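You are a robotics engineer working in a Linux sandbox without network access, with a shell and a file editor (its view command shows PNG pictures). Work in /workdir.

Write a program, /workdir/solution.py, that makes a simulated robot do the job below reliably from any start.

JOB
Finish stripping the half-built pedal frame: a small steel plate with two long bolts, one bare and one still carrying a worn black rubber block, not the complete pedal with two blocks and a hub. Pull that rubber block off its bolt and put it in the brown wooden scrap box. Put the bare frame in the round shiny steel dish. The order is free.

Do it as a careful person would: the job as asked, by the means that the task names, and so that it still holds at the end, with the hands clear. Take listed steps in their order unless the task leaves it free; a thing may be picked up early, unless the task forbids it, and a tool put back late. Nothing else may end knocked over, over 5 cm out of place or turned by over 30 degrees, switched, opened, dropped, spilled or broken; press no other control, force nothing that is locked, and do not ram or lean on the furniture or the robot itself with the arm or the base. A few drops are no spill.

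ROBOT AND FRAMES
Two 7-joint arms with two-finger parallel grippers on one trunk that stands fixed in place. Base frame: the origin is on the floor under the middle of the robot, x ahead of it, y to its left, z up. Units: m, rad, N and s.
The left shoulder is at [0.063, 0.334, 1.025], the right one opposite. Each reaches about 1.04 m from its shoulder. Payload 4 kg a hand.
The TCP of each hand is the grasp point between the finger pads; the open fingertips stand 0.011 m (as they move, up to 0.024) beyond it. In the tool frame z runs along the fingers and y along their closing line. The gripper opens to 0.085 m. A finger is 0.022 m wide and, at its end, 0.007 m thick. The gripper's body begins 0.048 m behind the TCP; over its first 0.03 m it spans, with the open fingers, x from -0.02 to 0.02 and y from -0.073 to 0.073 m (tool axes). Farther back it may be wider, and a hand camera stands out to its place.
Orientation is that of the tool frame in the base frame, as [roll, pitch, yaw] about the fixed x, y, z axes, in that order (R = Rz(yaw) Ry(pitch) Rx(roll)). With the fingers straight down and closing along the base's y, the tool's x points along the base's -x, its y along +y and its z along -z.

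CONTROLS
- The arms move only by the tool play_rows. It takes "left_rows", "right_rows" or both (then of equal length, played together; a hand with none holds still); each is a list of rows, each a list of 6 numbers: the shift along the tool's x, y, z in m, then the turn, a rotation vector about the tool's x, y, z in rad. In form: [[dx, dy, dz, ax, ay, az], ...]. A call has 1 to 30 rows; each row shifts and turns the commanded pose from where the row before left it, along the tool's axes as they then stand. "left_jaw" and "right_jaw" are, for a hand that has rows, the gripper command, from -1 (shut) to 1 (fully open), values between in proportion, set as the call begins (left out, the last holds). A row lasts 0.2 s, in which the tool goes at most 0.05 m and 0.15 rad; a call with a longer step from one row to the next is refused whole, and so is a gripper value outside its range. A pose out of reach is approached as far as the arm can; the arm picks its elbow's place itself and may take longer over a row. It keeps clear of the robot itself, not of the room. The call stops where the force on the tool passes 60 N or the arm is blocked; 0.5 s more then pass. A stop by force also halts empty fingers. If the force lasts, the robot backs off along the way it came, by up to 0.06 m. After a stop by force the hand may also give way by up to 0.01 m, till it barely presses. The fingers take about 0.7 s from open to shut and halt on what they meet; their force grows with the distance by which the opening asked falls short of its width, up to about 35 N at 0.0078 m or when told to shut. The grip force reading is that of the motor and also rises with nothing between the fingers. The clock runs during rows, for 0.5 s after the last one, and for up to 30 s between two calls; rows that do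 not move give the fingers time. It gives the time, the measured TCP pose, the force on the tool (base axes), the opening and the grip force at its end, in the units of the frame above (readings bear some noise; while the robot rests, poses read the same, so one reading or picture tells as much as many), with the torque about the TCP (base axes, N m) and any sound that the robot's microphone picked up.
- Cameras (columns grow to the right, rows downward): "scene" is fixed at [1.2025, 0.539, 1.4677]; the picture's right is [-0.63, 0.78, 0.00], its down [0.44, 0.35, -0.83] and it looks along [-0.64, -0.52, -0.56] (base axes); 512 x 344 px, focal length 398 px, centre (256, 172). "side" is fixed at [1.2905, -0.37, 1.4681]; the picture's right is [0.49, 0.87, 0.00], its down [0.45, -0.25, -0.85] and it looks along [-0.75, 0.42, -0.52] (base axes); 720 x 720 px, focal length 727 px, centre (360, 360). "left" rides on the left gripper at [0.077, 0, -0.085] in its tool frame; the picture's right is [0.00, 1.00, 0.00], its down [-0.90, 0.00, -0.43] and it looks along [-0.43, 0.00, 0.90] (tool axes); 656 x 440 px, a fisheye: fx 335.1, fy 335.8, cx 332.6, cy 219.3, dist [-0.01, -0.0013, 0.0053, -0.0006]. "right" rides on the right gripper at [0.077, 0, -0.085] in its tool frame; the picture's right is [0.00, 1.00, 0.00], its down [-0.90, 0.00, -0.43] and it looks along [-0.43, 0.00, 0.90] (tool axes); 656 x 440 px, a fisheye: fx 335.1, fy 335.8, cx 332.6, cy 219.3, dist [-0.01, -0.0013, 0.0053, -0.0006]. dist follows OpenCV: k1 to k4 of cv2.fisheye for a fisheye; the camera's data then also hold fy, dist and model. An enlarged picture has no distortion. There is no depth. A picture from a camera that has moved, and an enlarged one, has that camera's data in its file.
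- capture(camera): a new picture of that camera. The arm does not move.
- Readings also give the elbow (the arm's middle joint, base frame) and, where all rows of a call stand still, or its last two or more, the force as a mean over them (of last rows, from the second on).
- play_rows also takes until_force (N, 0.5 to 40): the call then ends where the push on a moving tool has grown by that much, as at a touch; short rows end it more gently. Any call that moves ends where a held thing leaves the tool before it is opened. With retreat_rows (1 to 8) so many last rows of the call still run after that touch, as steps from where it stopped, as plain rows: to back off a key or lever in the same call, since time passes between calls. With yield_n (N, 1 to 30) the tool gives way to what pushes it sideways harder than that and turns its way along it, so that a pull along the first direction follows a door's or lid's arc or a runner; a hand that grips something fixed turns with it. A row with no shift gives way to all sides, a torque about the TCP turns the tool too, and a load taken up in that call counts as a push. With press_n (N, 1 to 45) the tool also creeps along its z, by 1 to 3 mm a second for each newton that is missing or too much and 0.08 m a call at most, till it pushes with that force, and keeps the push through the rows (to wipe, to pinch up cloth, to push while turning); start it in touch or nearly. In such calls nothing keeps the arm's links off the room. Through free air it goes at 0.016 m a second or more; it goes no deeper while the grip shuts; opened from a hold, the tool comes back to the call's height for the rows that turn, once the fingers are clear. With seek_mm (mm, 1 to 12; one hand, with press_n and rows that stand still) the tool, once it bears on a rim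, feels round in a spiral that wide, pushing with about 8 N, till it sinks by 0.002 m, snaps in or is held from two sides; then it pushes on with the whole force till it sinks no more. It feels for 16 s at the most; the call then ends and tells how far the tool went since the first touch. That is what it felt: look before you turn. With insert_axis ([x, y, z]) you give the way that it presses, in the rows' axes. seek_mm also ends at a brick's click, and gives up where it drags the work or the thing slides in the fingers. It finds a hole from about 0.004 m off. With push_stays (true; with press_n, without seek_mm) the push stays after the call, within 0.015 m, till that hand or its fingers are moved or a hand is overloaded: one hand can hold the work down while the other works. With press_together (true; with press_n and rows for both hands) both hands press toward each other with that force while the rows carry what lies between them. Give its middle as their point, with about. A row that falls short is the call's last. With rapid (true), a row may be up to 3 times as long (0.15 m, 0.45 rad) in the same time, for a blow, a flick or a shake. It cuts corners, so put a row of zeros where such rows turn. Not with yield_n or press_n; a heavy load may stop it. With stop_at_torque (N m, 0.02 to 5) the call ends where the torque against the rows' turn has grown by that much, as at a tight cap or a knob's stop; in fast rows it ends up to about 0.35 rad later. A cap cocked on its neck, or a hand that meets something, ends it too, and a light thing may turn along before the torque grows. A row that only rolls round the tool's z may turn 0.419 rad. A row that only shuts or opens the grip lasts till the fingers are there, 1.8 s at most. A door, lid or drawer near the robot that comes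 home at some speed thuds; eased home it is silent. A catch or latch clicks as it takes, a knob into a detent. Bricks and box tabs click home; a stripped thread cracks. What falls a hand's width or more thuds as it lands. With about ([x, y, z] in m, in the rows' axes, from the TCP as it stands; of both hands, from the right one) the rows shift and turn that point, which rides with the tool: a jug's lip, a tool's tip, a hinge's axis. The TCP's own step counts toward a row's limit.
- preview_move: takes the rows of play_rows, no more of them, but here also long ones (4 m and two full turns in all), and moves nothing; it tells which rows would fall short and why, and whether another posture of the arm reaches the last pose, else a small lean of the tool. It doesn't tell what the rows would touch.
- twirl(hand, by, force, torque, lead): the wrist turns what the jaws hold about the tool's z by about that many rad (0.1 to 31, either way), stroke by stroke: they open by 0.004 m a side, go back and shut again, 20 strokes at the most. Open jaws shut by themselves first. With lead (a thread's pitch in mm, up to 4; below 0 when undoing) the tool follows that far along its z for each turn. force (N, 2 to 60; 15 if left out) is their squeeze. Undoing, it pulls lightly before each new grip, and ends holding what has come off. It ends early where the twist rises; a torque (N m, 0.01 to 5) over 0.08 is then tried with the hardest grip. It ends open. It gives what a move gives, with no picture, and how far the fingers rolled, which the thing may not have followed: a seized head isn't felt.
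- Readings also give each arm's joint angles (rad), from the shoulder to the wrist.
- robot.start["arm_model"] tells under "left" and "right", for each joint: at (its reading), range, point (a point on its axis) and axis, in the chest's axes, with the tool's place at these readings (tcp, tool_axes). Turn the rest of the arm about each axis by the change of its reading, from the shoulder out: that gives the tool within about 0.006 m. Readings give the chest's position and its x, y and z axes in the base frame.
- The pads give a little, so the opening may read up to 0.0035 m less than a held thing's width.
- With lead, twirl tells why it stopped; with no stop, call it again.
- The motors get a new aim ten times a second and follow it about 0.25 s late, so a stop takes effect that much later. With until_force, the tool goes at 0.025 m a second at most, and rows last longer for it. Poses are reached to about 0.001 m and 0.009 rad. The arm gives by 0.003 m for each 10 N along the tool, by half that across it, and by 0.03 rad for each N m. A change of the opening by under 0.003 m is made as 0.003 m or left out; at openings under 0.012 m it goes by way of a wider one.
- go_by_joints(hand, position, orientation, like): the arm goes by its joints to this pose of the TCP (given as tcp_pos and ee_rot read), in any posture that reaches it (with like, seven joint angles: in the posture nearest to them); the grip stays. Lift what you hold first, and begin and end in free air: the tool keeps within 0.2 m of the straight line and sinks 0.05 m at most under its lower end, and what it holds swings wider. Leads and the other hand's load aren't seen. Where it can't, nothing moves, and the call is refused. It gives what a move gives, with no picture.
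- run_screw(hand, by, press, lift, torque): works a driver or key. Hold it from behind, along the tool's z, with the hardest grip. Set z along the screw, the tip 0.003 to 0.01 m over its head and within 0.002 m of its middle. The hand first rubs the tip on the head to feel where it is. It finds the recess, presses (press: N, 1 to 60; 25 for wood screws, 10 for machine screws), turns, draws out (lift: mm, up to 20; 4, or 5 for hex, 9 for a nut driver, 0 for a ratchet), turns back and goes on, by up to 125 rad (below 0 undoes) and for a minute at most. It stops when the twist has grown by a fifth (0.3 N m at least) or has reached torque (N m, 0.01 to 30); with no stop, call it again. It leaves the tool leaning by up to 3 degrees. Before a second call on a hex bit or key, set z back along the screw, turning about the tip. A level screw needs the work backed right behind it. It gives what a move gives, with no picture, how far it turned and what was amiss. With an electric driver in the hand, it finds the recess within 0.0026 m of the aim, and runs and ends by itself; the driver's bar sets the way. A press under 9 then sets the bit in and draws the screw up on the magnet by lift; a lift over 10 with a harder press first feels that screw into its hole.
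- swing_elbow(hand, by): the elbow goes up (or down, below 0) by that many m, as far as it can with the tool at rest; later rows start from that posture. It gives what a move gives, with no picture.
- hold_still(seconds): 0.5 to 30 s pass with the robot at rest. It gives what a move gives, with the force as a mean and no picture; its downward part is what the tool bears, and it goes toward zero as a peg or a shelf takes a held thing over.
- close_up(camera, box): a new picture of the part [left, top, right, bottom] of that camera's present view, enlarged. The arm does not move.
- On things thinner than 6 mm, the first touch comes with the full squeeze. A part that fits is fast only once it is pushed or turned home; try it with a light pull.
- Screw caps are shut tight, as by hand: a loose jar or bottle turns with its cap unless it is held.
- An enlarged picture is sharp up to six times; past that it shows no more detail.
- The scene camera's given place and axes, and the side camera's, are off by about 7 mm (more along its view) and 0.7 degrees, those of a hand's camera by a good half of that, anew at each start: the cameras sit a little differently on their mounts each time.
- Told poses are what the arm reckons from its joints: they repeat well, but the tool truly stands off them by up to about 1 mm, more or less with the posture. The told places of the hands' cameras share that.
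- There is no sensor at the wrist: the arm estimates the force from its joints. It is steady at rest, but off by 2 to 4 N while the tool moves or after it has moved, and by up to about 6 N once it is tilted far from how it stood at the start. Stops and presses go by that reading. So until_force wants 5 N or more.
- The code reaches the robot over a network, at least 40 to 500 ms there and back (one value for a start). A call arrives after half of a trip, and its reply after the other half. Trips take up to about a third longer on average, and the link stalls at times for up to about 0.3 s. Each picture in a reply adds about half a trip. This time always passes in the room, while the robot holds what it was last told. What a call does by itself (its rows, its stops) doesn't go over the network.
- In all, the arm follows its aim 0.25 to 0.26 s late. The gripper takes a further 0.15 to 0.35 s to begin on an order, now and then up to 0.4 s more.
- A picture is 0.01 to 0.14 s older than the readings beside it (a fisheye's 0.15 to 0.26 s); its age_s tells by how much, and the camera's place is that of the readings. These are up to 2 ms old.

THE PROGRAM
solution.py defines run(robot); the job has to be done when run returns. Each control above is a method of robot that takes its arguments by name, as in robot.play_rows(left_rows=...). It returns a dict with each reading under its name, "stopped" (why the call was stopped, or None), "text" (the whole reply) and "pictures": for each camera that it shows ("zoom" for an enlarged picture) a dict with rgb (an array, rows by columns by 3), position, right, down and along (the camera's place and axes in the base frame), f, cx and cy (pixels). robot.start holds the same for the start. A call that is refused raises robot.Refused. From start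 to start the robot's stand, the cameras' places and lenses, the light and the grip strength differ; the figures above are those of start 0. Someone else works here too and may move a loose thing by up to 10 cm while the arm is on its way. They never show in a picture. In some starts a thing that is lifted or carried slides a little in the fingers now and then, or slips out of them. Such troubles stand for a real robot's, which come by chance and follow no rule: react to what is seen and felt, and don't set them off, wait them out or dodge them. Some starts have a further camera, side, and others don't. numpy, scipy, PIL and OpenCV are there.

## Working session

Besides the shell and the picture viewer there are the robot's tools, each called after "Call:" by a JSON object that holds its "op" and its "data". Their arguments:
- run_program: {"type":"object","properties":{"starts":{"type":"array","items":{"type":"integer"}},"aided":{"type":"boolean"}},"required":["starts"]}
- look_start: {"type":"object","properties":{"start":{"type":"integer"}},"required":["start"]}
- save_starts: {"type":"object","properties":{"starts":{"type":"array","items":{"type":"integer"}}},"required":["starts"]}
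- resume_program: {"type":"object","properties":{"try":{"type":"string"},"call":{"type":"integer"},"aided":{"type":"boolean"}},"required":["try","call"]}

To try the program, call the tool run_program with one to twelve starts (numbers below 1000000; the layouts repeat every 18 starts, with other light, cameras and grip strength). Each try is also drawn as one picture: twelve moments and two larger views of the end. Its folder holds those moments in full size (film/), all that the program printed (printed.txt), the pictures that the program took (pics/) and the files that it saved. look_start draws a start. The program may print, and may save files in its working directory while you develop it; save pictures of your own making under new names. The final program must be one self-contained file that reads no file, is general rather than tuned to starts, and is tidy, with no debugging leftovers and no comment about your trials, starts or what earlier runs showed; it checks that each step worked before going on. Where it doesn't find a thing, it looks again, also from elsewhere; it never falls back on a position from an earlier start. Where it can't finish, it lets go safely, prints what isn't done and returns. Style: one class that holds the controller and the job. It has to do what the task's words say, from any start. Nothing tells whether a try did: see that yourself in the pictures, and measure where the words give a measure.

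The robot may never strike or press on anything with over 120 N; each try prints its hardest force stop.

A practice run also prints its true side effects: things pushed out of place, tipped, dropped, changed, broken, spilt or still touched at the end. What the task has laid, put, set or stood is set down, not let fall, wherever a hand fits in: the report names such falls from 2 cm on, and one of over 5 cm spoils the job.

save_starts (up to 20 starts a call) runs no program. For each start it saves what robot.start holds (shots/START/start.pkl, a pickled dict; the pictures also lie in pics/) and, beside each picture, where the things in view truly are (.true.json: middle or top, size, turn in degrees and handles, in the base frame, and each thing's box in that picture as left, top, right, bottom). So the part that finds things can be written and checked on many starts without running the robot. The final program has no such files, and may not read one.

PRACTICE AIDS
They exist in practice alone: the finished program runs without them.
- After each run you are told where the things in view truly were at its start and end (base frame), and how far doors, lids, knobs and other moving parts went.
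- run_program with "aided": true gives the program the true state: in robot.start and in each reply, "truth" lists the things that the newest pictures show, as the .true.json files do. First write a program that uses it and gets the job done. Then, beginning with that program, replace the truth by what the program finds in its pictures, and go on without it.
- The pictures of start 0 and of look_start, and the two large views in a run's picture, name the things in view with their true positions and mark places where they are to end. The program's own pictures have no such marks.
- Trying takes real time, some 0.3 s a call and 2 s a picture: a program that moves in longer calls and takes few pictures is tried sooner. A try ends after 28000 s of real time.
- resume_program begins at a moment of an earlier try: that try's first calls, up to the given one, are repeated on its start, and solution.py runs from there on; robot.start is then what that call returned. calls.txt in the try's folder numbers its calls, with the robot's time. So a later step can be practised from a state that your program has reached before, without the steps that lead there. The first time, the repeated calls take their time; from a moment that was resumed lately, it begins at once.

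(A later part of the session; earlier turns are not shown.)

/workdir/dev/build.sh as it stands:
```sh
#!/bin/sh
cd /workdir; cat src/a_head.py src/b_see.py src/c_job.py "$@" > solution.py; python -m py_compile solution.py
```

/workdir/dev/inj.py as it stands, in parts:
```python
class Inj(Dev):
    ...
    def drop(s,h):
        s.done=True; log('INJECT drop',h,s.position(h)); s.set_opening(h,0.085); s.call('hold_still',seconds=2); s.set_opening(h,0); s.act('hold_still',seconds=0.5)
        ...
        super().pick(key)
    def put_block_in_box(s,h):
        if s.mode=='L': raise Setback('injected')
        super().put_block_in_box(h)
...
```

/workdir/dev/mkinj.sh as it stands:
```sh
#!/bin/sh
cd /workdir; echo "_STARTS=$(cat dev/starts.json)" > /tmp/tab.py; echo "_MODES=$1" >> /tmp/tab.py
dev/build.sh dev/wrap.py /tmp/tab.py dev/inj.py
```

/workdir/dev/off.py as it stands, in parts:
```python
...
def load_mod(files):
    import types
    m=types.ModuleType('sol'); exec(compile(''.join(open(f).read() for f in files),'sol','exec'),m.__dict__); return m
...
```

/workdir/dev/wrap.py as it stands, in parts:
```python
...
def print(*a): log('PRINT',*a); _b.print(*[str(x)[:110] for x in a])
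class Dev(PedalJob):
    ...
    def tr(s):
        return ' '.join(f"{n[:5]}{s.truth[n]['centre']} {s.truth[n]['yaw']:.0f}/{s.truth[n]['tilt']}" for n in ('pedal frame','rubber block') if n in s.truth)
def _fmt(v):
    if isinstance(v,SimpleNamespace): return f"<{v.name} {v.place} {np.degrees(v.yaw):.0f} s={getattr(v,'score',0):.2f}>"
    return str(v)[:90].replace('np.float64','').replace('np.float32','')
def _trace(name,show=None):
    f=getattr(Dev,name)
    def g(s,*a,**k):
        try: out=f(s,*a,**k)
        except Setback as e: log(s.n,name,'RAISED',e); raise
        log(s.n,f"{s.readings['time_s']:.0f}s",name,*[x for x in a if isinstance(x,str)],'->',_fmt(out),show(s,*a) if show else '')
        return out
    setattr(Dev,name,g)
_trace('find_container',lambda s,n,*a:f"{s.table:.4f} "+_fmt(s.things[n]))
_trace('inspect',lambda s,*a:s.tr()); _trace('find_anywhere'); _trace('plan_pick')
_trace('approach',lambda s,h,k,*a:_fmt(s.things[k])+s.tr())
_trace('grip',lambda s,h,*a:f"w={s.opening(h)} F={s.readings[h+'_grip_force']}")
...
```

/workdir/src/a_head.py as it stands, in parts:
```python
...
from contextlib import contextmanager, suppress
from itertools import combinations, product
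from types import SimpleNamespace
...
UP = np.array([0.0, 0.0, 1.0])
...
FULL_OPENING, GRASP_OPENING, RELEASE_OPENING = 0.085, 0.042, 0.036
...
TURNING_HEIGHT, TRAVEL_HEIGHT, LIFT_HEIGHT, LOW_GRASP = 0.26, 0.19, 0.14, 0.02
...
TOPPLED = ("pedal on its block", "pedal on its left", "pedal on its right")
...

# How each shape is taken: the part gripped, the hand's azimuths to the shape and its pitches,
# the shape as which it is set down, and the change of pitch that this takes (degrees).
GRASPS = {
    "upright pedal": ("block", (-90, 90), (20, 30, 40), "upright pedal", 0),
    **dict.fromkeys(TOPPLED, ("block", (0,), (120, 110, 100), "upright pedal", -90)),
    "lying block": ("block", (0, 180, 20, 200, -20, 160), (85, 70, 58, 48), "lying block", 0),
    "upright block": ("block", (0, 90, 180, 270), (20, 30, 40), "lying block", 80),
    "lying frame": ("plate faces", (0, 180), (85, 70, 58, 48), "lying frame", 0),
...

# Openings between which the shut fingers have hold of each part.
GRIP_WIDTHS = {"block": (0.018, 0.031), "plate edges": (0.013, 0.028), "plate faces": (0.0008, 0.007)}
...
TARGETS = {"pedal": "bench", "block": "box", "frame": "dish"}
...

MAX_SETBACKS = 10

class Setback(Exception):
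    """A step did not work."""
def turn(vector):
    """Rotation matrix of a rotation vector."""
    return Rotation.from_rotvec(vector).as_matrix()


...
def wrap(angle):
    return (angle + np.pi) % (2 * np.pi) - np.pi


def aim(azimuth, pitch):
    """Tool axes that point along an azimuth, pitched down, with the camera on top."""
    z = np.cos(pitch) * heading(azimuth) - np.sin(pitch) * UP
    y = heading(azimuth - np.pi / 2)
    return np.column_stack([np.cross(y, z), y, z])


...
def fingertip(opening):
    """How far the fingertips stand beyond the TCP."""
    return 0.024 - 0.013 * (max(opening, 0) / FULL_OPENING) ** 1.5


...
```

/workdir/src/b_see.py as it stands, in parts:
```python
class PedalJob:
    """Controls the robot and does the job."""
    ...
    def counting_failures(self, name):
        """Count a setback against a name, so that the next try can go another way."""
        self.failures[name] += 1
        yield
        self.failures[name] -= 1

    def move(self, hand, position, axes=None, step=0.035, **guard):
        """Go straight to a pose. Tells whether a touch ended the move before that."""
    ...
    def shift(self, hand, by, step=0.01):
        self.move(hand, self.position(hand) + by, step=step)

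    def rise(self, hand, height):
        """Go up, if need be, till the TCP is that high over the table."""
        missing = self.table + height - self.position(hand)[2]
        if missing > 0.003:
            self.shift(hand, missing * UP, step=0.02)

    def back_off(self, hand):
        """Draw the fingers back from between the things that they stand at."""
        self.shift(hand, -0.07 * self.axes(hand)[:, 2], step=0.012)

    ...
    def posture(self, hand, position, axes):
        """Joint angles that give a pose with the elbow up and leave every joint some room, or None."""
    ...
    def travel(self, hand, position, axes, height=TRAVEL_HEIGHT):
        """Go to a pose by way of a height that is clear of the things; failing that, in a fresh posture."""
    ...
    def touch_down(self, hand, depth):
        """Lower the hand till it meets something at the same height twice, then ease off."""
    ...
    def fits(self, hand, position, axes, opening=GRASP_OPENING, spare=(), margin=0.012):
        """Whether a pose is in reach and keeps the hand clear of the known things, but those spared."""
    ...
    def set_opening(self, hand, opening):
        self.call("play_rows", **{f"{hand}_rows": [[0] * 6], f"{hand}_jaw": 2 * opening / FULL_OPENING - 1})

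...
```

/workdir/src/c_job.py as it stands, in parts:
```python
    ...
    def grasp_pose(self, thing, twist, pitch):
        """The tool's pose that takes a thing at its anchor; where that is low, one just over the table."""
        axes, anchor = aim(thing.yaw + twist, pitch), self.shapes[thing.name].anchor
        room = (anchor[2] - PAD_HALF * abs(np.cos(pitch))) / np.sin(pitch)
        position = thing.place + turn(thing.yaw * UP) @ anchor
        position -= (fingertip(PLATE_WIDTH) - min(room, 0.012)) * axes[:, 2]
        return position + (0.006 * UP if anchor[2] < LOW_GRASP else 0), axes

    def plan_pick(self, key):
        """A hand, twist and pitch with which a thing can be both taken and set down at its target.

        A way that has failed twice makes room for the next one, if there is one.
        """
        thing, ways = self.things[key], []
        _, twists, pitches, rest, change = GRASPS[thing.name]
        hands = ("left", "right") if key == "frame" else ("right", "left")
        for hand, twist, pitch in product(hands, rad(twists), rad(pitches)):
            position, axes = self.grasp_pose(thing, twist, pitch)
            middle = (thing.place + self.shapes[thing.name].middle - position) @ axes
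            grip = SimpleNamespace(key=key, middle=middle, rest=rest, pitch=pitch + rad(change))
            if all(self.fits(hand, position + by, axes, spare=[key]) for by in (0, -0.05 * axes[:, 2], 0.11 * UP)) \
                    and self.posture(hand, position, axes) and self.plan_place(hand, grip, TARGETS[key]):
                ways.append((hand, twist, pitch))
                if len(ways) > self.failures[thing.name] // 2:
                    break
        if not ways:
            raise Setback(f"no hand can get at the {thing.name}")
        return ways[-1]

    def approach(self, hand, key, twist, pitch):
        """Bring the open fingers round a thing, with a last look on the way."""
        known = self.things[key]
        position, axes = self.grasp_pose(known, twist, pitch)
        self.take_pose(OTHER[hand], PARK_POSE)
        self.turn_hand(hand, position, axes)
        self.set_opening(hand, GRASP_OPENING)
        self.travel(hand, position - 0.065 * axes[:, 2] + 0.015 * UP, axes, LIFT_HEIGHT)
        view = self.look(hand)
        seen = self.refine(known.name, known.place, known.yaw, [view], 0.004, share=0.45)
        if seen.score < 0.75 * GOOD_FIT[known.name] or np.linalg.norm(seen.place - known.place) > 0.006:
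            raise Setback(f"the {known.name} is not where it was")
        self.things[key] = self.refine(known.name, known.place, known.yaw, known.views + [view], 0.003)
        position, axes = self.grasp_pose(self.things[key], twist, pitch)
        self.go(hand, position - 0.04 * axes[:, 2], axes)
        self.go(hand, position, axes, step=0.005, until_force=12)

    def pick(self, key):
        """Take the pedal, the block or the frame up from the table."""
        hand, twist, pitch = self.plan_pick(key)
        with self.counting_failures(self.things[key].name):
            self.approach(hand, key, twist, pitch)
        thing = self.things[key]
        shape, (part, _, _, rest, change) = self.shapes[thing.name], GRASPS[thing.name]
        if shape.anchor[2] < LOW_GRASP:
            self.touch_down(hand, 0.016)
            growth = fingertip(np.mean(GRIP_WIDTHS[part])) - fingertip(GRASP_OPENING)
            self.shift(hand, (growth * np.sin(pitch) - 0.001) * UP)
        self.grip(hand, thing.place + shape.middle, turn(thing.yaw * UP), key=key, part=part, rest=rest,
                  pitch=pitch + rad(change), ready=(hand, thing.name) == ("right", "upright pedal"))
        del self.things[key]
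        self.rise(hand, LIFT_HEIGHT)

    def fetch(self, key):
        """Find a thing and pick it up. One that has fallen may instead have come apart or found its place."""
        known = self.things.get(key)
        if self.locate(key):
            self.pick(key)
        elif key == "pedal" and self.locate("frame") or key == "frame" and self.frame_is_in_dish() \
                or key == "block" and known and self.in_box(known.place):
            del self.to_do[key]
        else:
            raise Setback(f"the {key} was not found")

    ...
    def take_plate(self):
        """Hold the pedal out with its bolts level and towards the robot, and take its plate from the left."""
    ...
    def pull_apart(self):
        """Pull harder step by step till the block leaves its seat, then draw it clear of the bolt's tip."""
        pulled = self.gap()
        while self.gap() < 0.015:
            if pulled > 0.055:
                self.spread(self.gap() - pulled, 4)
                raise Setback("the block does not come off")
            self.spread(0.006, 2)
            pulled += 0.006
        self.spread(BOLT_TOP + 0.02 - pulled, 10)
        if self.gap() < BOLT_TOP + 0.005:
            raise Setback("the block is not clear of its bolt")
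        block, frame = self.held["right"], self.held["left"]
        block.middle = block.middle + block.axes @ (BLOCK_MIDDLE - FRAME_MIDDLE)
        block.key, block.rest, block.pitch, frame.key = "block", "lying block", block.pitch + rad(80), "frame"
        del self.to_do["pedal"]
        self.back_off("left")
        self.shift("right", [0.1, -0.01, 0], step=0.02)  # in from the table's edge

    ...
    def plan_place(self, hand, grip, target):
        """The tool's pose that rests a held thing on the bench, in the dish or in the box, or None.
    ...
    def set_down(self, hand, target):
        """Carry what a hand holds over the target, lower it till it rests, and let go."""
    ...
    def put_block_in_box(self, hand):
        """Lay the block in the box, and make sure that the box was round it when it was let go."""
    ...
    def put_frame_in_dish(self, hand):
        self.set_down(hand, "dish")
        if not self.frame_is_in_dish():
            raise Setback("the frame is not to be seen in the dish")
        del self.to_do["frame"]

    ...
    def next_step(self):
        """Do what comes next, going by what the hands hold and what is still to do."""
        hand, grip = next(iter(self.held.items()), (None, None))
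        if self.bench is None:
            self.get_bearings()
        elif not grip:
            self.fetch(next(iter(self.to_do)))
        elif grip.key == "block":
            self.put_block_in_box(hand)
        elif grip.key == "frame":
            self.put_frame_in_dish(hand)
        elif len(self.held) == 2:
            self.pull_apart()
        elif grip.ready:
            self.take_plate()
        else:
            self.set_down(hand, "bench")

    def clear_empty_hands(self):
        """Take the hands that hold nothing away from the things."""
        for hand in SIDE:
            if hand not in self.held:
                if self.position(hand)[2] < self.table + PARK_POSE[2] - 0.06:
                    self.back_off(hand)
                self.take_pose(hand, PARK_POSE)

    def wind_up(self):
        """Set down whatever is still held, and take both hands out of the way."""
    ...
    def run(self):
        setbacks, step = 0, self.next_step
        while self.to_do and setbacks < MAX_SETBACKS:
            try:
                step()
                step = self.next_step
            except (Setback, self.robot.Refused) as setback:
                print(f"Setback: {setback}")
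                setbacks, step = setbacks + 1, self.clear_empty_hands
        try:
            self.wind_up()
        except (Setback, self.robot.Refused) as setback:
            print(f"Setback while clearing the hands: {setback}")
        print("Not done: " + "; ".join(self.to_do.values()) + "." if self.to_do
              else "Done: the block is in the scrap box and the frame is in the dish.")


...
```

```bash
cd /workdir && grep -h "inspect right block\|inspect left frame" runs/*/log.txt | awk '{$1="";$2="";print}' | cut -c1-200 | sort | uniq | head -40; echo; grep -l "lost the pedal" runs/*/log.txt | while read f; do echo $f; grep -A3 "lost the pedal" $f | grep inspect | cut -c1-200; done
```

```text
  inspect left frame -> <upright frame [ 0.6665 -0.1754 0.8015] 180 s=0.50> pedal[-0.237, 1.246, 0.012] -18/90 rubbe[-0.272, 1.213, 0.012] -18/90
  inspect left frame -> None pedal[-0.237, 1.246, 0.012] -18/90 rubbe[-0.272, 1.213, 0.012] -18/90
  inspect left frame -> None pedal[0.795, 0.446, 0.813] -31/60 rubbe[0.718, -0.322, 0.837] 1/89
  inspect left frame -> None pedal[0.842, 0.397, 0.812] -129/95 rubbe[0.719, -0.321, 0.837] 1/89
  inspect left frame -> None pedal[0.844, 0.395, 0.812] -129/95 rubbe[0.719, -0.321, 0.837] 1/89
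  inspect left frame -> None pedal[0.853, 0.388, 0.812] -129/95 rubbe[0.719, -0.321, 0.837] 1/89
  inspect left frame -> None pedal[0.971, -0.174, 0.819] 68/97 rubbe[0.669, -0.371, 0.838] 3/89
  inspect right block -> <lying block [ 0.6055 -0.0116 0.7989] 165 s=0.85> pedal[0.669, 0.341, 0.826] -1/96 rubbe[0.605, -0.011, 0.811] -14/90
  inspect right block -> <lying block [ 0.7542 -0.0948 0.7997] 2 s=0.63> pedal[0.72, 0.386, 0.826] 0/96 rubbe[0.755, -0.093, 0.812] -89/90
  inspect right block -> <lying block [ 0.7543 -0.095 0.7997] -179 s=0.65> pedal[0.72, 0.386, 0.826] 0/96 rubbe[0.755, -0.093, 0.812] -89/90
  inspect right block -> <lying block [ 0.7543 -0.0951 0.7997] 1 s=0.65> pedal[0.72, 0.386, 0.826] 0/96 rubbe[0.755, -0.093, 0.812] -89/90
  inspect right block -> <lying block [ 0.7548 -0.0948 0.7997] 1 s=0.67> pedal[0.72, 0.386, 0.826] 0/96 rubbe[0.755, -0.093, 0.812] -89/90
  inspect right block -> <lying block [ 0.7548 -0.095 0.7997] 1 s=0.69> pedal[0.72, 0.386, 0.826] 0/96 rubbe[0.755, -0.093, 0.812] -89/90
  inspect right block -> <lying block [ 0.7551 -0.0951 0.7997] 1 s=0.66> pedal[0.72, 0.386, 0.826] 0/96 rubbe[0.755, -0.093, 0.812] -89/90
  inspect right block -> <lying block [ 0.7553 -0.0952 0.7997] 1 s=0.65> pedal[0.72, 0.386, 0.826] 0/96 rubbe[0.755, -0.093, 0.812] -89/90
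  inspect right block -> <lying block [ 0.7555 -0.0945 0.7997] 1 s=0.66> pedal[0.72, 0.386, 0.826] 0/96 rubbe[0.755, -0.093, 0.812] -89/90
  inspect right block -> <lying block [ 0.7562 -0.0949 0.7997] 1 s=0.66> pedal[0.72, 0.386, 0.826] 0/96 rubbe[0.755, -0.093, 0.812] -89/90
  inspect right block -> <lying block [0.585 0.0481 0.8 ] 101 s=0.78> pedal[0.671, 0.335, 0.826] 0/96 rubbe[0.584, 0.052, 0.812] 12/90
  inspect right block -> <lying block [0.8031 0.033 0.7999] 103 s=0.94> pedal[0.67, 0.336, 0.826] 0/96 rubbe[0.804, 0.034, 0.811] -149/90
  inspect right block -> <lying block [0.8035 0.0342 0.7999] 103 s=0.86> pedal[0.67, 0.336, 0.826] 0/96 rubbe[0.804, 0.034, 0.811] -149/90
  inspect right block -> <lying block [0.8038 0.0352 0.7999] 104 s=0.86> pedal[0.67, 0.336, 0.826] 0/96 rubbe[0.804, 0.034, 0.811] -149/90
  inspect right block -> <lying block [0.8039 0.0338 0.7999] 103 s=0.94> pedal[0.67, 0.336, 0.826] 0/96 rubbe[0.804, 0.034, 0.811] -149/90
  inspect right block -> <lying block [0.804 0.0335 0.7999] 103 s=0.98> pedal[0.67, 0.336, 0.826] 0/96 rubbe[0.804, 0.034, 0.811] -149/90
  inspect right block -> <lying block [0.804 0.0336 0.7999] 103 s=0.98> pedal[0.67, 0.336, 0.826] 0/96 rubbe[0.804, 0.034, 0.811] -149/90
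  inspect right block -> <lying block [0.8042 0.0337 0.7999] 103 s=0.95> pedal[0.67, 0.336, 0.826] 0/96 rubbe[0.804, 0.034, 0.811] -149/90
  inspect right block -> <lying block [0.8044 0.0335 0.7999] 103 s=0.91> pedal[0.67, 0.336, 0.826] 0/96 rubbe[0.804, 0.034, 0.811] -149/90
  inspect right block -> <lying block [0.8047 0.0335 0.7999] 103 s=0.97> pedal[0.67, 0.336, 0.826] 0/96 rubbe[0.804, 0.034, 0.811] -149/90
  inspect right block -> None pedal[-0.237, 1.246, 0.012] -18/90 rubbe[-0.272, 1.213, 0.012] -18/90
  inspect right block -> None pedal[0.669, 0.335, 0.826] 0/96 rubbe[0.648, -0.309, 0.836] 23/88
  inspect right block -> None pedal[0.72, 0.342, 0.826] -1/96 rubbe[-0.203, -0.443, 0.012] 159/90
  inspect right block -> None pedal[0.72, 0.386, 0.826] 0/96 rubbe[0.755, -0.093, 0.812] -89/90

runs/024_start13/log.txt
65 146s inspect right pedal -> <pedal on its right [0.6137 0.0677 0.8   ] 116 s=0.65> pedal[0.63, 0.036, 0.812] -154/90 rubbe[0.632, 0.084, 0.812] -154/90
runs/025_start22/log.txt
68 148s inspect right pedal -> <pedal on its right [0.6318 0.0543 0.8012] 176 s=0.70> pedal[0.672, 0.051, 0.812] -94/90 rubbe[0.631, 0.077, 0.812] -94/90
runs/026_start5/log.txt
81 157s inspect right pedal -> None pedal[-0.237, 1.246, 0.012] -18/90 rubbe[-0.272, 1.213, 0.012] -18/90
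124 264s inspect right pedal -> None pedal[-0.237, 1.246, 0.012] -18/90 rubbe[-0.272, 1.213, 0.012] -18/90
runs/027_start31/log.txt
67 147s inspect right pedal -> <pedal on its left [0.7234 0.1257 0.8   ] 111 s=0.61> pedal[0.739, 0.097, 0.812] 21/90 rubbe[0.702, 0.128, 0.812] 21/90
runs/027_start58/log.txt
67 151s inspect right pedal -> <pedal on its right [0.6237 0.0164 0.7979] -157 s=0.77> pedal[0.659, 0.032, 0.812] -67/90 rubbe[0.611, 0.037, 0.812] -67/90
runs/027_start67/log.txt
65 142s inspect right pedal -> <pedal on its right [0.6136 0.0253 0.7998] -166 s=0.73> pedal[0.65, 0.035, 0.812] -75/90 rubbe[0.604, 0.047, 0.812] -75/90
```

```bash
cd /workdir && cat > dev/t26.py <<'EOF'
# coverage map of picks
import sys,pickle; sys.path.insert(0,'dev')
from off import *
m=load_mod(['src/a_head.py','src/b_see.py','src/c_job.py'])
rad=np.radians
name,key=sys.argv[1],sys.argv[2]
lay=int(sys.argv[3]) if len(sys.argv)>3 else 1
ped=np.array([(0.715,0.10),(0.665,0.05),(0.715,0.05)][lay]+(0.8,))
job=m.PedalJob(NS(start=pickle.load(open('shots/4/start.pkl','rb')))); job.table=0.8; job.bench=ped
job.things={'box':NS(name='box',place=ped+[0.015,-0.35,0],yaw=np.pi/2),'dish':NS(name='dish',place=ped+[0.005,0.25,0],yaw=0)}
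if '--ik' not in sys.argv: job.posture=lambda *a:True
per=job.shapes[name].period
yaws=np.arange(0,per,rad(22.5 if per<4 else 45))+0.05
t0=time.time()
for x in (0.56,0.62,0.68,0.74,0.80,0.86):
    row=''
    for y in ped[1]+np.array([-0.17,-0.12,-0.06,0,0.06,0.12]):
        for yaw in yaws:
            job.things[key]=NS(name=name,place=np.array([x,y,0.8]),yaw=yaw)
            try:
                w=job.plan_pick(key); c=w[0][0]
                if len(w)>3 and w[3]!=m.TARGETS[key]: c=c.upper()
            except m.Setback: c='.'
            row+=c
        row+='  '
    print(x,row,flush=True)
print(time.time()-t0)
EOF
timeout 550 python dev/t26.py "lying block" block 1
```

```text
0.56 rrrrrrrr  rrrrrrrr  rrrrrrrr  rrrrrrrr  rrrrrrrr  rrrrrrrr  
0.62 ..rrrrrr  rrrrrrrr  rrrrrrrr  rrrrrrrr  rrrrrrrr  rrrrrrrr  
0.68 ..rrrrrr  rrrrrrrr  rrrrrrrr  rrrrrrrr  rrrrrrrr  rrrrr...  
0.74 .....rrr  rrrr.rrr  rrrrr.rr  rrrrr.rr  rrrrr..r  rrrr....  
0.8 .....rrr  rrrr..rr  rrrr..rr  rrrr...r  rrrr....  ........  
0.86 ........  rrr....r  rrr.....  ........  ........  ........  
104.73074793815613
```

```bash
cd /workdir && cp -r src src_v2 && python - <<'EOF'
import re
p='src/c_job.py'; s=open(p).read()
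old=s[s.index('    def plan_pick(self, key):'):s.index('    def approach(self')]
new='''    def plan_pick(self, key):
        """A hand, twist and pitch with which a thing can be both taken and set down, and where that is.

        The bench serves as a stop on the way. A way that has failed twice makes room for the next one.
        """
        thing, ways = self.things[key], []
        _, twists, pitches, rest, change = GRASPS[thing.name]
        hands = ("left", "right") if key == "frame" else ("right", "left")
        for target, hand, twist, pitch in product((TARGETS[key], "bench"), hands, rad(twists), rad(pitches)):
            position, axes = self.grasp_pose(thing, twist, pitch)
            middle = (thing.place + self.shapes[thing.name].middle - position) @ axes
            grip = SimpleNamespace(key=key, middle=middle, rest=rest, pitch=pitch + rad(change))
            if all(self.fits(hand, position + by, axes, spare=[key]) for by in (0, -0.05 * axes[:, 2], 0.11 * UP)) \\
                    and self.plan_place(hand, grip, target) and self.posture(hand, position, axes):
                ways.append((hand, twist, pitch, target))
                if len(ways) > self.failures[thing.name] // 2:
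                    break
        if not ways:
            raise Setback(f"no hand can get at the {thing.name}")
        return ways[-1]

'''
s=s.replace(old,new)
s=s.replace("hand, twist, pitch = self.plan_pick(key)","hand, twist, pitch, target = self.plan_pick(key)")
s=s.replace('''pitch=pitch + rad(change), ready=(hand, thing.name) == ("right", "upright pedal"))''','''pitch=pitch + rad(change), ready=target != "bench" or (hand, thing.name) == ("right", "upright pedal"))''')
s=s.replace('''        del self.to_do["pedal"]
        self.back_off("left")''','''        block.ready = frame.ready = True
        del self.to_do["pedal"]
        self.back_off("left")''')
old=s[s.index('        elif grip.key == "block":\n            self.put_block'):s.index('    def clear_empty_hands')]
new='''        elif grip.key == "pedal" and len(self.held) == 2:
            self.pull_apart()
        elif not grip.ready:
            self.set_down(hand, "bench")
        elif grip.key == "pedal":
            self.take_plate()
        elif grip.key == "block":
            self.put_block_in_box(hand)
        else:
            self.put_frame_in_dish(hand)

'''
s=s.replace(old,new)
old=s[s.index('        setbacks, step = 0, self.next_step'):s.index('        try:\n            self.wind_up()')]
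new='''        steps, step = 0, self.next_step
        while self.to_do and steps < MAX_STEPS:
            steps += 1
            try:
                step()
                step = self.next_step
            except (Setback, self.robot.Refused) as setback:
                print(f"Setback: {setback}")
                step = self.clear_empty_hands
'''
s=s.replace(old,new)
open(p,'w').write(s)
p='src/a_head.py'; s=open(p).read(); s=s.replace("MAX_SETBACKS = 10","MAX_STEPS = 30"); open(p,'w').write(s)
EOF
(timeout 550 python dev/t26.py "lying block" block 1 > /tmp/c1.txt &  timeout 550 python dev/t26.py "lying block" block 0 > /tmp/c0.txt; wait); cat /tmp/c1.txt /tmp/c0.txt
```

```text
0.56 rrrrrrrr  rrrrrrrr  rrrrrrrr  rrrrrrrr  rrrrrrrr  rrrrrrrr  
0.62 ..rrrrrr  rrrrrrrr  rrrrrrrr  rrrrrrrr  rrrrrrrr  rrrrrrrr  
0.68 ..rrrrrr  rrrrrrrr  rrrrrrrr  rrrrrrrr  rrrrrrrr  rrrrrRLL  
0.74 ....Lrrr  rrrrLrrr  rrrrrRrr  rrrrrLrr  rrrrrLRr  rrrrRLLL  
0.8 ....Lrrr  rrrrLLrr  rrrrLLrr  rrrrRLRr  rrrrLLLR  RRRRLLLL  
0.86 .....LLL  rrr..LRr  rrrR.LLR  RRRR.LLR  RRR..LLL  LLL..LLL  
108.64964723587036
0.56 rrrrrrrr  rrrrrrrr  rrrrrrrr  rrrrrrrr  rrrrrrrr  rrrrrrRr  
0.62 rRrrrrrr  rrrrrrrr  rrrrrrrr  rrrrrrrr  rrrrrrrr  rrrrrrLr  
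0.68 ...rrrrr  rrrrrrrr  rrrrrrrr  rrrrrrrr  rrrrrRRr  rrrrrLLR  
0.74 ...LLrrr  rrrrLRrr  rrrrrLrr  rrrrrLRr  rrrrRLLR  RRRRRLLL  
0.8 ....LLRR  rrr.LLrr  rrrrLLRr  rrrrRLLR  RRRRLLLL  LRRLLLLL  
0.86 .....LLL  rr...LLr  RRRR.LLR  RRRR.LLL  LLL..LLL  LLL..LLL  
169.62647485733032
```

```bash
cd /workdir && (timeout 570 python dev/t26.py "pedal on its right" pedal 1 --ik > /tmp/c1.txt &  timeout 570 python dev/t26.py "pedal on its left" pedal 0 > /tmp/c0.txt; wait); cat /tmp/c1.txt /tmp/c0.txt
```

```text
0.56 ..rrrr..  .lrrrrr.  rlrrrrrr  rlrrrrrr  lllrrrrr  llllrrr.  
0.62 ..rr....  ..rrrr..  ..lrrrrr  .llrrrrr  llllrrr.  lll.rrr.  
0.68 ..lr....  ..lrr...  ..lrrrr.  ..llrrr.  ..llrrr.  ..l..rr.  
0.74 ...r....  ...rr...  ...lrr..  ..llrrr.  ..llrr..  ..ll.r..  
0.8 ...l....  ...lr...  ...lrr..  ...lrr..  ...llr..  ...lll..  
0.86 ........  ....r...  .....r..  ...ll...  ...ll...  ...ll...  
14.596265077590942
0.56 rlrrrr..  rlrrrrrr  llrrrrrr  llrrrrr.  lllrrrr.  llllrrr.  
0.62 .lrr....  .lrrr..r  lllrrrr.  lllrrrr.  llllrrr.  .lllrrr.  
0.68 ..rr....  ..lr....  .llrrr..  .lllrrr.  .lllrrl.  .lllrrl.  
0.74 ..l.....  ..lr....  ..llrr..  ..llrr..  ..llrr..  ..l.ll..  
0.8 ........  ...l....  ...lr...  ...lrr..  ...ll...  ...lll..  
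0.86 ........  ...l....  ...l....  ...ll...  ...ll...  ...ll...  
4.0068583488464355
```

```bash
cd /workdir && python - <<'EOF'
p='src/c_job.py'; s=open(p).read()
old=s[s.index('    def plan_pick(self, key):'):s.index('    def approach(self')]
new='''    def ways_to_pick(self, key):
        """Each hand, twist and pitch that takes a thing with a grip that can also set it down, the best first.

        They come with the notes on that grip. The bench serves as a stop on the way to the target.
        """
        thing = self.things[key]
        hands = ("left", "right") if key == "frame" else ("right", "left")
        targets = dict.fromkeys((TARGETS[key], "bench"))
        for target, (name, part, twists, pitches, rest, change) in product(targets, GRASPS):
            for hand, twist, pitch in product(hands, rad(twists), rad(pitches)) if name == thing.name else ():
                position, axes = self.grasp_pose(thing, twist, pitch)
                notes = {"key": key, "part": part, "rest": rest, "pitch": pitch + rad(change),
                         "ready": target != "bench" or (hand, name) == ("right", "upright pedal")}
                grip = SimpleNamespace(middle=(thing.place + self.shapes[name].middle - position) @ axes, **notes)
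                path = position, position - 0.05 * axes[:, 2], position + 0.11 * UP
                if all(self.fits(hand, point, axes, spare=[key]) for point in path) \\
                        and self.plan_place(hand, grip, target) and self.posture(hand, position, axes):
                    yield hand, twist, pitch, notes

'''
s=s.replace(old,new)
old=s[s.index('    def pick(self, key):'):s.index('    def fetch(self')]
new='''    def pick(self, key):
        """Take the pedal, the block or the frame up; a way that has failed twice makes room for the next."""
        name = self.things[key].name
        ways = list(islice(self.ways_to_pick(key), self.failures[name] // 2 + 1))
        if not ways:
            raise Setback(f"no hand can get at the {name}")
        hand, twist, pitch, notes = ways[-1]
        with self.counting_failures(name):
            self.approach(hand, key, twist, pitch)
        thing, shape = self.things[key], self.shapes[name]
        if shape.anchor[2] < LOW_GRASP:
            self.touch_down(hand, 0.016)
            growth = fingertip(np.mean(GRIP_WIDTHS[notes["part"]])) - fingertip(GRASP_OPENING)
            self.shift(hand, (growth * np.sin(pitch) - 0.001) * UP)
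        self.grip(hand, thing.place + shape.middle, turn(thing.yaw * UP), **notes)
        del self.things[key]
        self.rise(hand, LIFT_HEIGHT)

'''
s=s.replace(old,new)
open(p,'w').write(s)
p='src/a_head.py'; s=open(p).read()
old=s[s.index('# How each shape is taken'):s.index('# Openings between which')]
new='''# How the shapes are taken: the shape, the part gripped, the hand's azimuths to the shape and its pitches,
# the shape as which it is set down, and the change of pitch that this takes (degrees).
GRASPS = [
    ("upright pedal", "block", (-90, 90), (20, 30, 40), "upright pedal", 0),
    *((name, "block", (0,), (120, 110, 100), "upright pedal", -90) for name in TOPPLED),
    *((name, "block", (180,), (95, 105, 115, 125), name, 0) for name in TOPPLED),
    ("lying block", "block", (0, 180, 20, 200, -20, 160), (85, 70, 58, 48), "lying block", 0),
    ("upright block", "block", (0, 90, 180, 270), (20, 30, 40), "lying block", 80),
    ("lying frame", "plate faces", (0, 180), (85, 70, 58, 48), "lying frame", 0),
    ("upright frame", "plate edges", (0, 180), (42, 34), "upright frame", 0),
    ("leaning frame", "plate edges", (0, 180), (42, 34), "upright frame", 0),
]

'''
s=s.replace(old,new).replace("from itertools import combinations, product","from itertools import combinations, islice, product")
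open(p,'w').write(s)
p='dev/t26.py'; s=open(p).read()
old=s[s.index("            try:\n"):s.index("            row+=c")]
s=s.replace(old,'''            w=next(job.ways_to_pick(key),None)
            c='.' if not w else w[0][0] if (w[3]['ready'] or w[3]['rest']=='upright pedal') else w[0][0].upper()
''')
open(p,'w').write(s)
p='dev/wrap.py'; s=open(p).read()
s=s.replace("; _trace('plan_pick')","").replace("_trace('approach',lambda s,h,k,*a:_fmt(s.things[k])+s.tr())","_trace('approach',lambda s,h,k,*a:str(np.degrees(a))+_fmt(s.things[k])+s.tr())")
open(p,'w').write(s)
EOF
(timeout 570 python dev/t26.py "pedal on its right" pedal 1 --ik > /tmp/c1.txt &  timeout 570 python dev/t26.py "pedal on its left" pedal 0 --ik > /tmp/c0.txt; wait); cat /tmp/c1.txt /tmp/c0.txt
(timeout 570 python dev/t26.py "upright pedal" pedal 1 --ik > /tmp/c1.txt &  timeout 570 python dev/t26.py "lying frame" frame 0 --ik > /tmp/c0.txt; wait); cat /tmp/c1.txt /tmp/c0.txt
```

```text
0.56 ..rrrrRR  RlrrrrrR  rlrrrrrr  rlrrrrrr  lllrrrrr  llllrrrR  
0.62 ..rr..R.  ..rrrrRR  RRlrrrrr  Rllrrrrr  llllrrrR  lll.rrrL  
0.68 ..lr..R.  ..lrrRRR  RRlrrrrR  RRllrrrR  RRllrrrL  RRl..rrL  
0.74 ...r..L.  ...rr.LR  RR.lrrLR  RRllrrrL  RRllrrLL  RRll.rLL  
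0.8 ...l....  ...lr..R  R..lrr.L  RR.lrr.L  R..llr.L  L..lll.L  
0.86 ........  R...r...  R....r.L  L..ll..L  L..ll..L  L..ll..L  
22.029539108276367
0.56 rlrrrrRR  rlrrrrrr  llrrrrrr  llrrrrrR  lllrrrrL  llllrrrL  
0.62 Rlrr..RR  RlrrrRRr  lllrrrrR  lllrrrrL  llllrrrL  RlllrrrL  
0.68 ..rr..LR  RRlr..LR  RllrrrLL  RlllrrrL  RlllrrlL  .lllrrl.  
0.74 ..l....R  RRlr...L  RRllrrLL  RRllrrLL  LRllrrLL  ..lLllLL  
0.8 .......L  R..l...L  RR.lr..L  LR.lrr.L  LL.ll..L  ...lll.L  
0.86 ........  ...l....  L..l...L  L..ll..L  L..ll..L  LL.ll...  
22.98684310913086
0.56 lrrrlr..  lrrrlrr.  rrrrrrrr  rrrrrrrr  rrrrrrrr  rlrrrlrr  
0.62 lrr.l...  lrr.lrr.  rrrrlrrr  rrrrrrrr  rlrrrrrr  r.rrrlrr  
0.68 lr..l...  lrr.lr..  rrrrlrrr  rlrrrrrr  rlrrrlrr  r..rrlrr  
0.74 lr..l...  lrr.lr..  lrrrlrrr  llrrrrrr  llrrrlrr  llrrrlrr  
0.8 .r..l...  .rr.lr..  .lrrlrrr  .lrrllrr  .lrrllrr  .lrrllrr  
0.86 .l...r..  .lr..r..  .lrr.lrr  .lrr.lrr  .lrr.lrr  .lrr.lrr  
24.803099393844604
0.56 llllllll  llllllll  llllllll  llllllll  llllllll  llllllll  
0.62 llll..ll  lllllRll  llllllll  llllllll  llllllll  lllllll.  
0.68 lRl...ll  llll..ll  llllllll  llllllll  llllllll  .llllll.  
0.74 l.l....l  llll...l  lllllRll  llllllll  llllllll  ..llll..  
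0.8 l......l  lRll...l  lllllR.l  lllllR.l  lllllR.l  ..llll.l  
0.86 l......l  lR.l...l  lR.ll..l  lR.ll..l  ll.ll..l  ll.ll..l  
23.9573392868042
```

```bash
cd /workdir && python - <<'EOF'
p='dev/inj.py'; s=open(p).read()
s=s.replace('''    def put_block_in_box(s,h):''','''    def take_plate(s):
        if not s.done and s.mode[:1]=='T':
            s.done=True; az,dx,dy=eval(s.mode[1:]); A=aim(rad(az),rad(78)); p=s.bench+[dx,dy,0.14]
            s.travel('right',p,A); s.move('right',p-0.12*UP,step=0.004,until_force=6); s.shift('right',0.002*UP)
            s.set_opening('right',0.05); s.shift('right',0.08*UP); s.drop('right')
        super().take_plate()
    def put_block_in_box(s,h):''')
open(p,'w').write(s)
EOF
dev/mkinj.sh "{1:'T(0,0.0,0.0)',4:'T(45,0.02,-0.02)',2:'T(-25,-0.01,-0.02)',3:'T(20,-0.02,-0.04)'}"; tail -3 runs/031_start22/calls.txt; sed -n 100,108p runs/031_start22/calls.txt | cut -c1-150
```

```text
230 388.3 s play_rows
231 390.1 s play_rows
232 392.0 s play_rows
100 194.4 s play_rows
101 195.8 s play_rows
102 197.2 s play_rows
103 198.1 s play_rows
104 198.2 s capture
105 200.1 s play_rows
106 201.6 s play_rows
107 203.0 s play_rows
108 204.6 s play_rows
```

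Call:
{"op": "run_program", "data": {"starts": [1,4,2,3], "aided": true}}

```text
start 1: the program ran to its end; ended at 479 s after 274 calls; force stops 0; side effects: pedal block is still touched; picture: runs/032_start1/film.png
truly, at the start (base frame, m): rubber block middle [0.665, 0.073, 0.845], turned -90.0 degrees; wooden box top [0.68, -0.3, 0.81], turned -90.0 degrees; pedal frame middle [0.665, 0.05, 0.803], turned -90.0 degrees; parts dish top [0.67, 0.3, 0.814], turned -90.0 degrees; old clamp middle [0.616, -0.226, 0.822], turned -100.0 degrees; old link plate middle [0.621, -0.267, 0.827], turned -70.0 degrees; old clamp middle [0.678, -0.267, 0.842], turned -86.0 degrees; old race middle [0.625, -0.298, 0.816], turned -86.0 degrees; worn rubber block middle [0.663, -0.259, 0.822], turned 26.0 degrees; old race middle [0.68, -0.222, 0.816], turned -94.0 degrees; old link plate middle [0.672, -0.305, 0.835], turned -68.0 degrees; wooden box middle [0.68, -0.3, 0.85], turned -90.0 degrees; old clamp middle [0.623, -0.344, 0.817], turned -78.0 degrees; steel parts dish middle [0.67, 0.3, 0.821], turned -90.0 degrees; old link plate middle [0.619, -0.378, 0.821], turned -101.0 degrees; old race middle [0.672, -0.342, 0.816], turned -102.0 degrees
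truly, at the end (base frame, m): block bolt middle [0.658, 0.036, 0.967], turned -138.0 degrees; rubber block middle [0.659, 0.037, 0.966], turned -138.0 degrees; wooden box top [0.68, -0.3, 0.81], turned -90.0 degrees; pedal frame middle [0.662, 0.057, 0.922], turned -138.0 degrees; parts dish top [0.67, 0.3, 0.814], turned -90.0 degrees; pedal end plate middle [0.83, 0.02, 0.801], turned -70.0 degrees; centre punch middle [0.83, -0.081, 0.804], turned -108.0 degrees; old clamp middle [0.616, -0.226, 0.822], turned -100.0 degrees; old race middle [0.68, -0.222, 0.816], turned -94.0 degrees; pedal barrel middle [0.896, 0.01, 0.808], turned 30.0 degrees; bearing cup middle [0.901, 0.043, 0.806], turned -90.0 degrees; steel parts dish middle [0.67, 0.3, 0.821], turned -90.0 degrees; old link plate middle [0.73, -0.225, 0.811], turned -86.0 degrees; worn rubber block middle [0.663, -0.259, 0.822], turned 26.0 degrees; old clamp middle [0.678, -0.267, 0.842], turned -86.0 degrees; old link plate middle [0.621, -0.267, 0.827], turned -70.0 degrees
truly, parts that move: water pump pliers handle turns from -30 (shut) to 1 (open) degrees: 0 at the start, 0 to 0 on the way, 0 at the end
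Setback: the right hand lost the pedal
Setback: the right hand did not get to where it was sent
Setback: the right hand did not get to where it was sent
Setback: the right hand did not get to where it was sent
Setback: the right hand did not get to where it was sent
Setback: the right hand did not get to where it was sent
Setback: the right hand did not get to where it was sent
Setback: the right hand did not get to where it was sent
Setback: the right hand did not get to where it was sent
Setback: the right hand did not get to where it was sent
Setback: the right hand did not get to where it was sent
Setback: the right hand did not get to where it was sent
Setback: the right hand did not get to where it was sent
Setback while clearing the hands: the right hand did not get to where it was sent
Not done: the rubber block is still on its bolt; the rubber block is not in the scrap box; the bare frame is n

start 4: the program ran to its end; ended at 445 s after 272 calls; force stops 0; side effects: pedal block is still touched; picture: runs/032_start4/film.png
truly, at the start (base frame, m): rubber block middle [0.665, 0.073, 0.845], turned -90.0 degrees; wooden box top [0.68, -0.3, 0.81], turned -90.0 degrees; pedal frame middle [0.665, 0.05, 0.803], turned -90.0 degrees; parts dish top [0.67, 0.3, 0.814], turned -90.0 degrees; steel parts dish middle [0.67, 0.3, 0.821], turned -90.0 degrees; old clamp middle [0.616, -0.226, 0.822], turned -100.0 degrees
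truly, at the end (base frame, m): block bolt middle [0.66, 0.038, 0.965], turned -140.0 degrees; rubber block middle [0.661, 0.039, 0.963], turned -140.0 degrees; wooden box top [0.68, -0.3, 0.81], turned -90.0 degrees; pedal frame middle [0.665, 0.06, 0.92], turned -140.0 degrees; parts dish top [0.67, 0.3, 0.814], turned -90.0 degrees; pedal end plate middle [0.83, 0.02, 0.801], turned -70.0 degrees; centre punch middle [0.83, -0.081, 0.804], turned -108.0 degrees; pedal barrel middle [0.896, 0.01, 0.808], turned 30.0 degrees; old clamp middle [0.616, -0.226, 0.822], turned -100.0 degrees; old race middle [0.68, -0.222, 0.816], turned -94.0 degrees; bearing cup middle [0.901, 0.043, 0.806], turned -90.0 degrees; steel parts dish middle [0.67, 0.3, 0.821], turned -90.0 degrees; old link plate middle [0.73, -0.225, 0.811], turned -86.0 degrees; worn rubber block middle [0.663, -0.259, 0.822], turned 26.0 degrees; old clamp middle [0.678, -0.267, 0.842], turned -86.0 degrees; open spanner middle [0.88, -0.128, 0.804], turned -113.0 degrees
truly, parts that move: water pump pliers handle turns from -30 (shut) to 1 (open) degrees: 0 at the start, 0 to 0 on the way, 0 at the end
Setback: the right hand lost the pedal
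Setback: the right hand did not get to where it was sent
Setback: the right hand did not get to where it was sent
Setback: the right hand did not get to where it was sent
Setback: the right hand did not get to where it was sent
Setback: the right hand did not get to where it was sent
Setback: the right hand did not get to where it was sent
Setback: the right hand did not get to where it was sent
Setback: the right hand did not get to where it was sent
Setback: the right hand did not get to where it was sent
Setback: the right hand did not get to where it was sent
Setback: the right hand did not get to where it was sent
Setback: the right hand did not get to where it was sent
Setback while clearing the hands: the right hand did not get to where it was sent
Not done: the rubber block is still on its bolt; the rubber block is not in the scrap box; the bare frame is n

start 2: the program ran to its end; ended at 264 s after 129 calls; force stops 0; side effects: none; picture: runs/032_start2/film.png
truly, at the start (base frame, m): rubber block middle [0.715, 0.073, 0.845], turned -90.0 degrees; wooden box top [0.73, -0.3, 0.81], turned -90.0 degrees; pedal frame middle [0.715, 0.05, 0.803], turned -90.0 degrees; parts dish top [0.72, 0.3, 0.814], turned -90.0 degrees; old clamp middle [0.666, -0.226, 0.822], turned -100.0 degrees; old link plate middle [0.671, -0.267, 0.827], turned -70.0 degrees; old race middle [0.675, -0.298, 0.816], turned -86.0 degrees; old clamp middle [0.728, -0.267, 0.842], turned -86.0 degrees; worn rubber block middle [0.713, -0.259, 0.822], turned 26.0 degrees; old race middle [0.73, -0.222, 0.816], turned -94.0 degrees; old clamp middle [0.673, -0.344, 0.817], turned -78.0 degrees; old link plate middle [0.722, -0.305, 0.835], turned -68.0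 degrees; wooden box middle [0.73, -0.3, 0.85], turned -90.0 degrees; old link plate middle [0.669, -0.378, 0.821], turned -101.0 degrees
truly, at the end (base frame, m): block bolt middle [0.699, 0.292, 0.821], turned -1.0 degrees; rubber block middle [0.717, -0.367, 0.838], turned 0.0 degrees; wooden box top [0.73, -0.3, 0.81], turned -90.0 degrees; pedal frame middle [0.722, 0.335, 0.826], turned -1.0 degrees; parts dish top [0.72, 0.3, 0.814], turned -90.0 degrees; old link plate middle [0.669, -0.378, 0.821], turned -101.0 degrees; old clamp middle [0.673, -0.344, 0.817], turned -78.0 degrees; old link plate middle [0.671, -0.267, 0.827], turned -70.0 degrees; old race middle [0.675, -0.298, 0.816], turned -86.0 degrees; old clamp middle [0.719, -0.387, 0.817], turned -94.0 degrees; old link plate middle [0.721, -0.305, 0.834], turned -67.0 degrees; wooden box middle [0.73, -0.3, 0.85], turned -90.0 degrees; old race middle [0.722, -0.342, 0.816], turned -102.0 degrees; old clamp middle [0.728, -0.267, 0.842], turned -86.0 degrees; old clamp middle [0.666, -0.226, 0.822], turned -100.0 degrees; steel parts dish middle [0.72, 0.3, 0.821], turned -90.0 degrees
Setback: the right hand did not get to where it was sent
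Done: the block is in the scrap box and the frame is in the dish.

start 3: the program ran to its end; ended at 427 s after 359 calls; force stops 0; side effects: pedal block is still touched; picture: runs/032_start3/film.png
truly, at the start (base frame, m): block bolt middle [0.715, 0.123, 0.847], turned -90.0 degrees; rubber block middle [0.715, 0.123, 0.845], turned -90.0 degrees; wooden box top [0.73, -0.25, 0.81], turned -90.0 degrees; pedal frame middle [0.715, 0.1, 0.803], turned -90.0 degrees; parts dish top [0.72, 0.35, 0.814], turned -90.0 degrees
truly, at the end (base frame, m): block bolt middle [0.7, -0.01, 0.976], turned -34.0 degrees; rubber block middle [0.699, -0.011, 0.976], turned -34.0 degrees; wooden box top [0.73, -0.25, 0.81], turned -90.0 degrees; pedal frame middle [0.693, -0.058, 0.985], turned -34.0 degrees; parts dish top [0.72, 0.35, 0.814], turned -90.0 degrees; old clamp middle [0.666, -0.176, 0.822], turned -100.0 degrees; old race middle [0.73, -0.172, 0.816], turned -94.0 degrees; old link plate middle [0.78, -0.175, 0.811], turned -86.0 degrees; old clamp middle [0.728, -0.217, 0.842], turned -86.0 degrees; centre punch middle [0.88, -0.031, 0.804], turned -108.0 degrees; worn rubber block middle [0.713, -0.209, 0.822], turned 26.0 degrees; old link plate middle [0.671, -0.217, 0.827], turned -70.0 degrees; pedal end plate middle [0.88, 0.07, 0.801], turned -70.0 degrees; old race middle [0.777, -0.216, 0.818], turned -78.0 degrees; wooden box middle [0.73, -0.25, 0.85], turned -90.0 degrees; old link plate middle [0.722, -0.255, 0.835], turned -68.0 degrees
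Setback: the right hand lost the pedal
Setback: the right hand did not get to where it was sent
Setback: the right hand did not get to where it was sent
Setback: the right hand did not get to where it was sent
Setback: the right hand did not get to where it was sent
Setback: the right hand did not get to where it was sent
Setback: the right hand did not get to where it was sent
Setback: the right hand did not get to where it was sent
Setback: the right hand did not get to where it was sent
Setback: the right hand did not get to where it was sent
Setback: the right hand did not get to where it was sent
Setback: the right hand did not get to where it was sent
Setback: the right hand did not get to where it was sent
Setback: the right hand did not get to where it was sent
Setback while clearing the hands: the right hand did not get to where it was sent
Not done: the rubber block is still on its bolt; the rubber block is not in the scrap box; the bare frame is n
```

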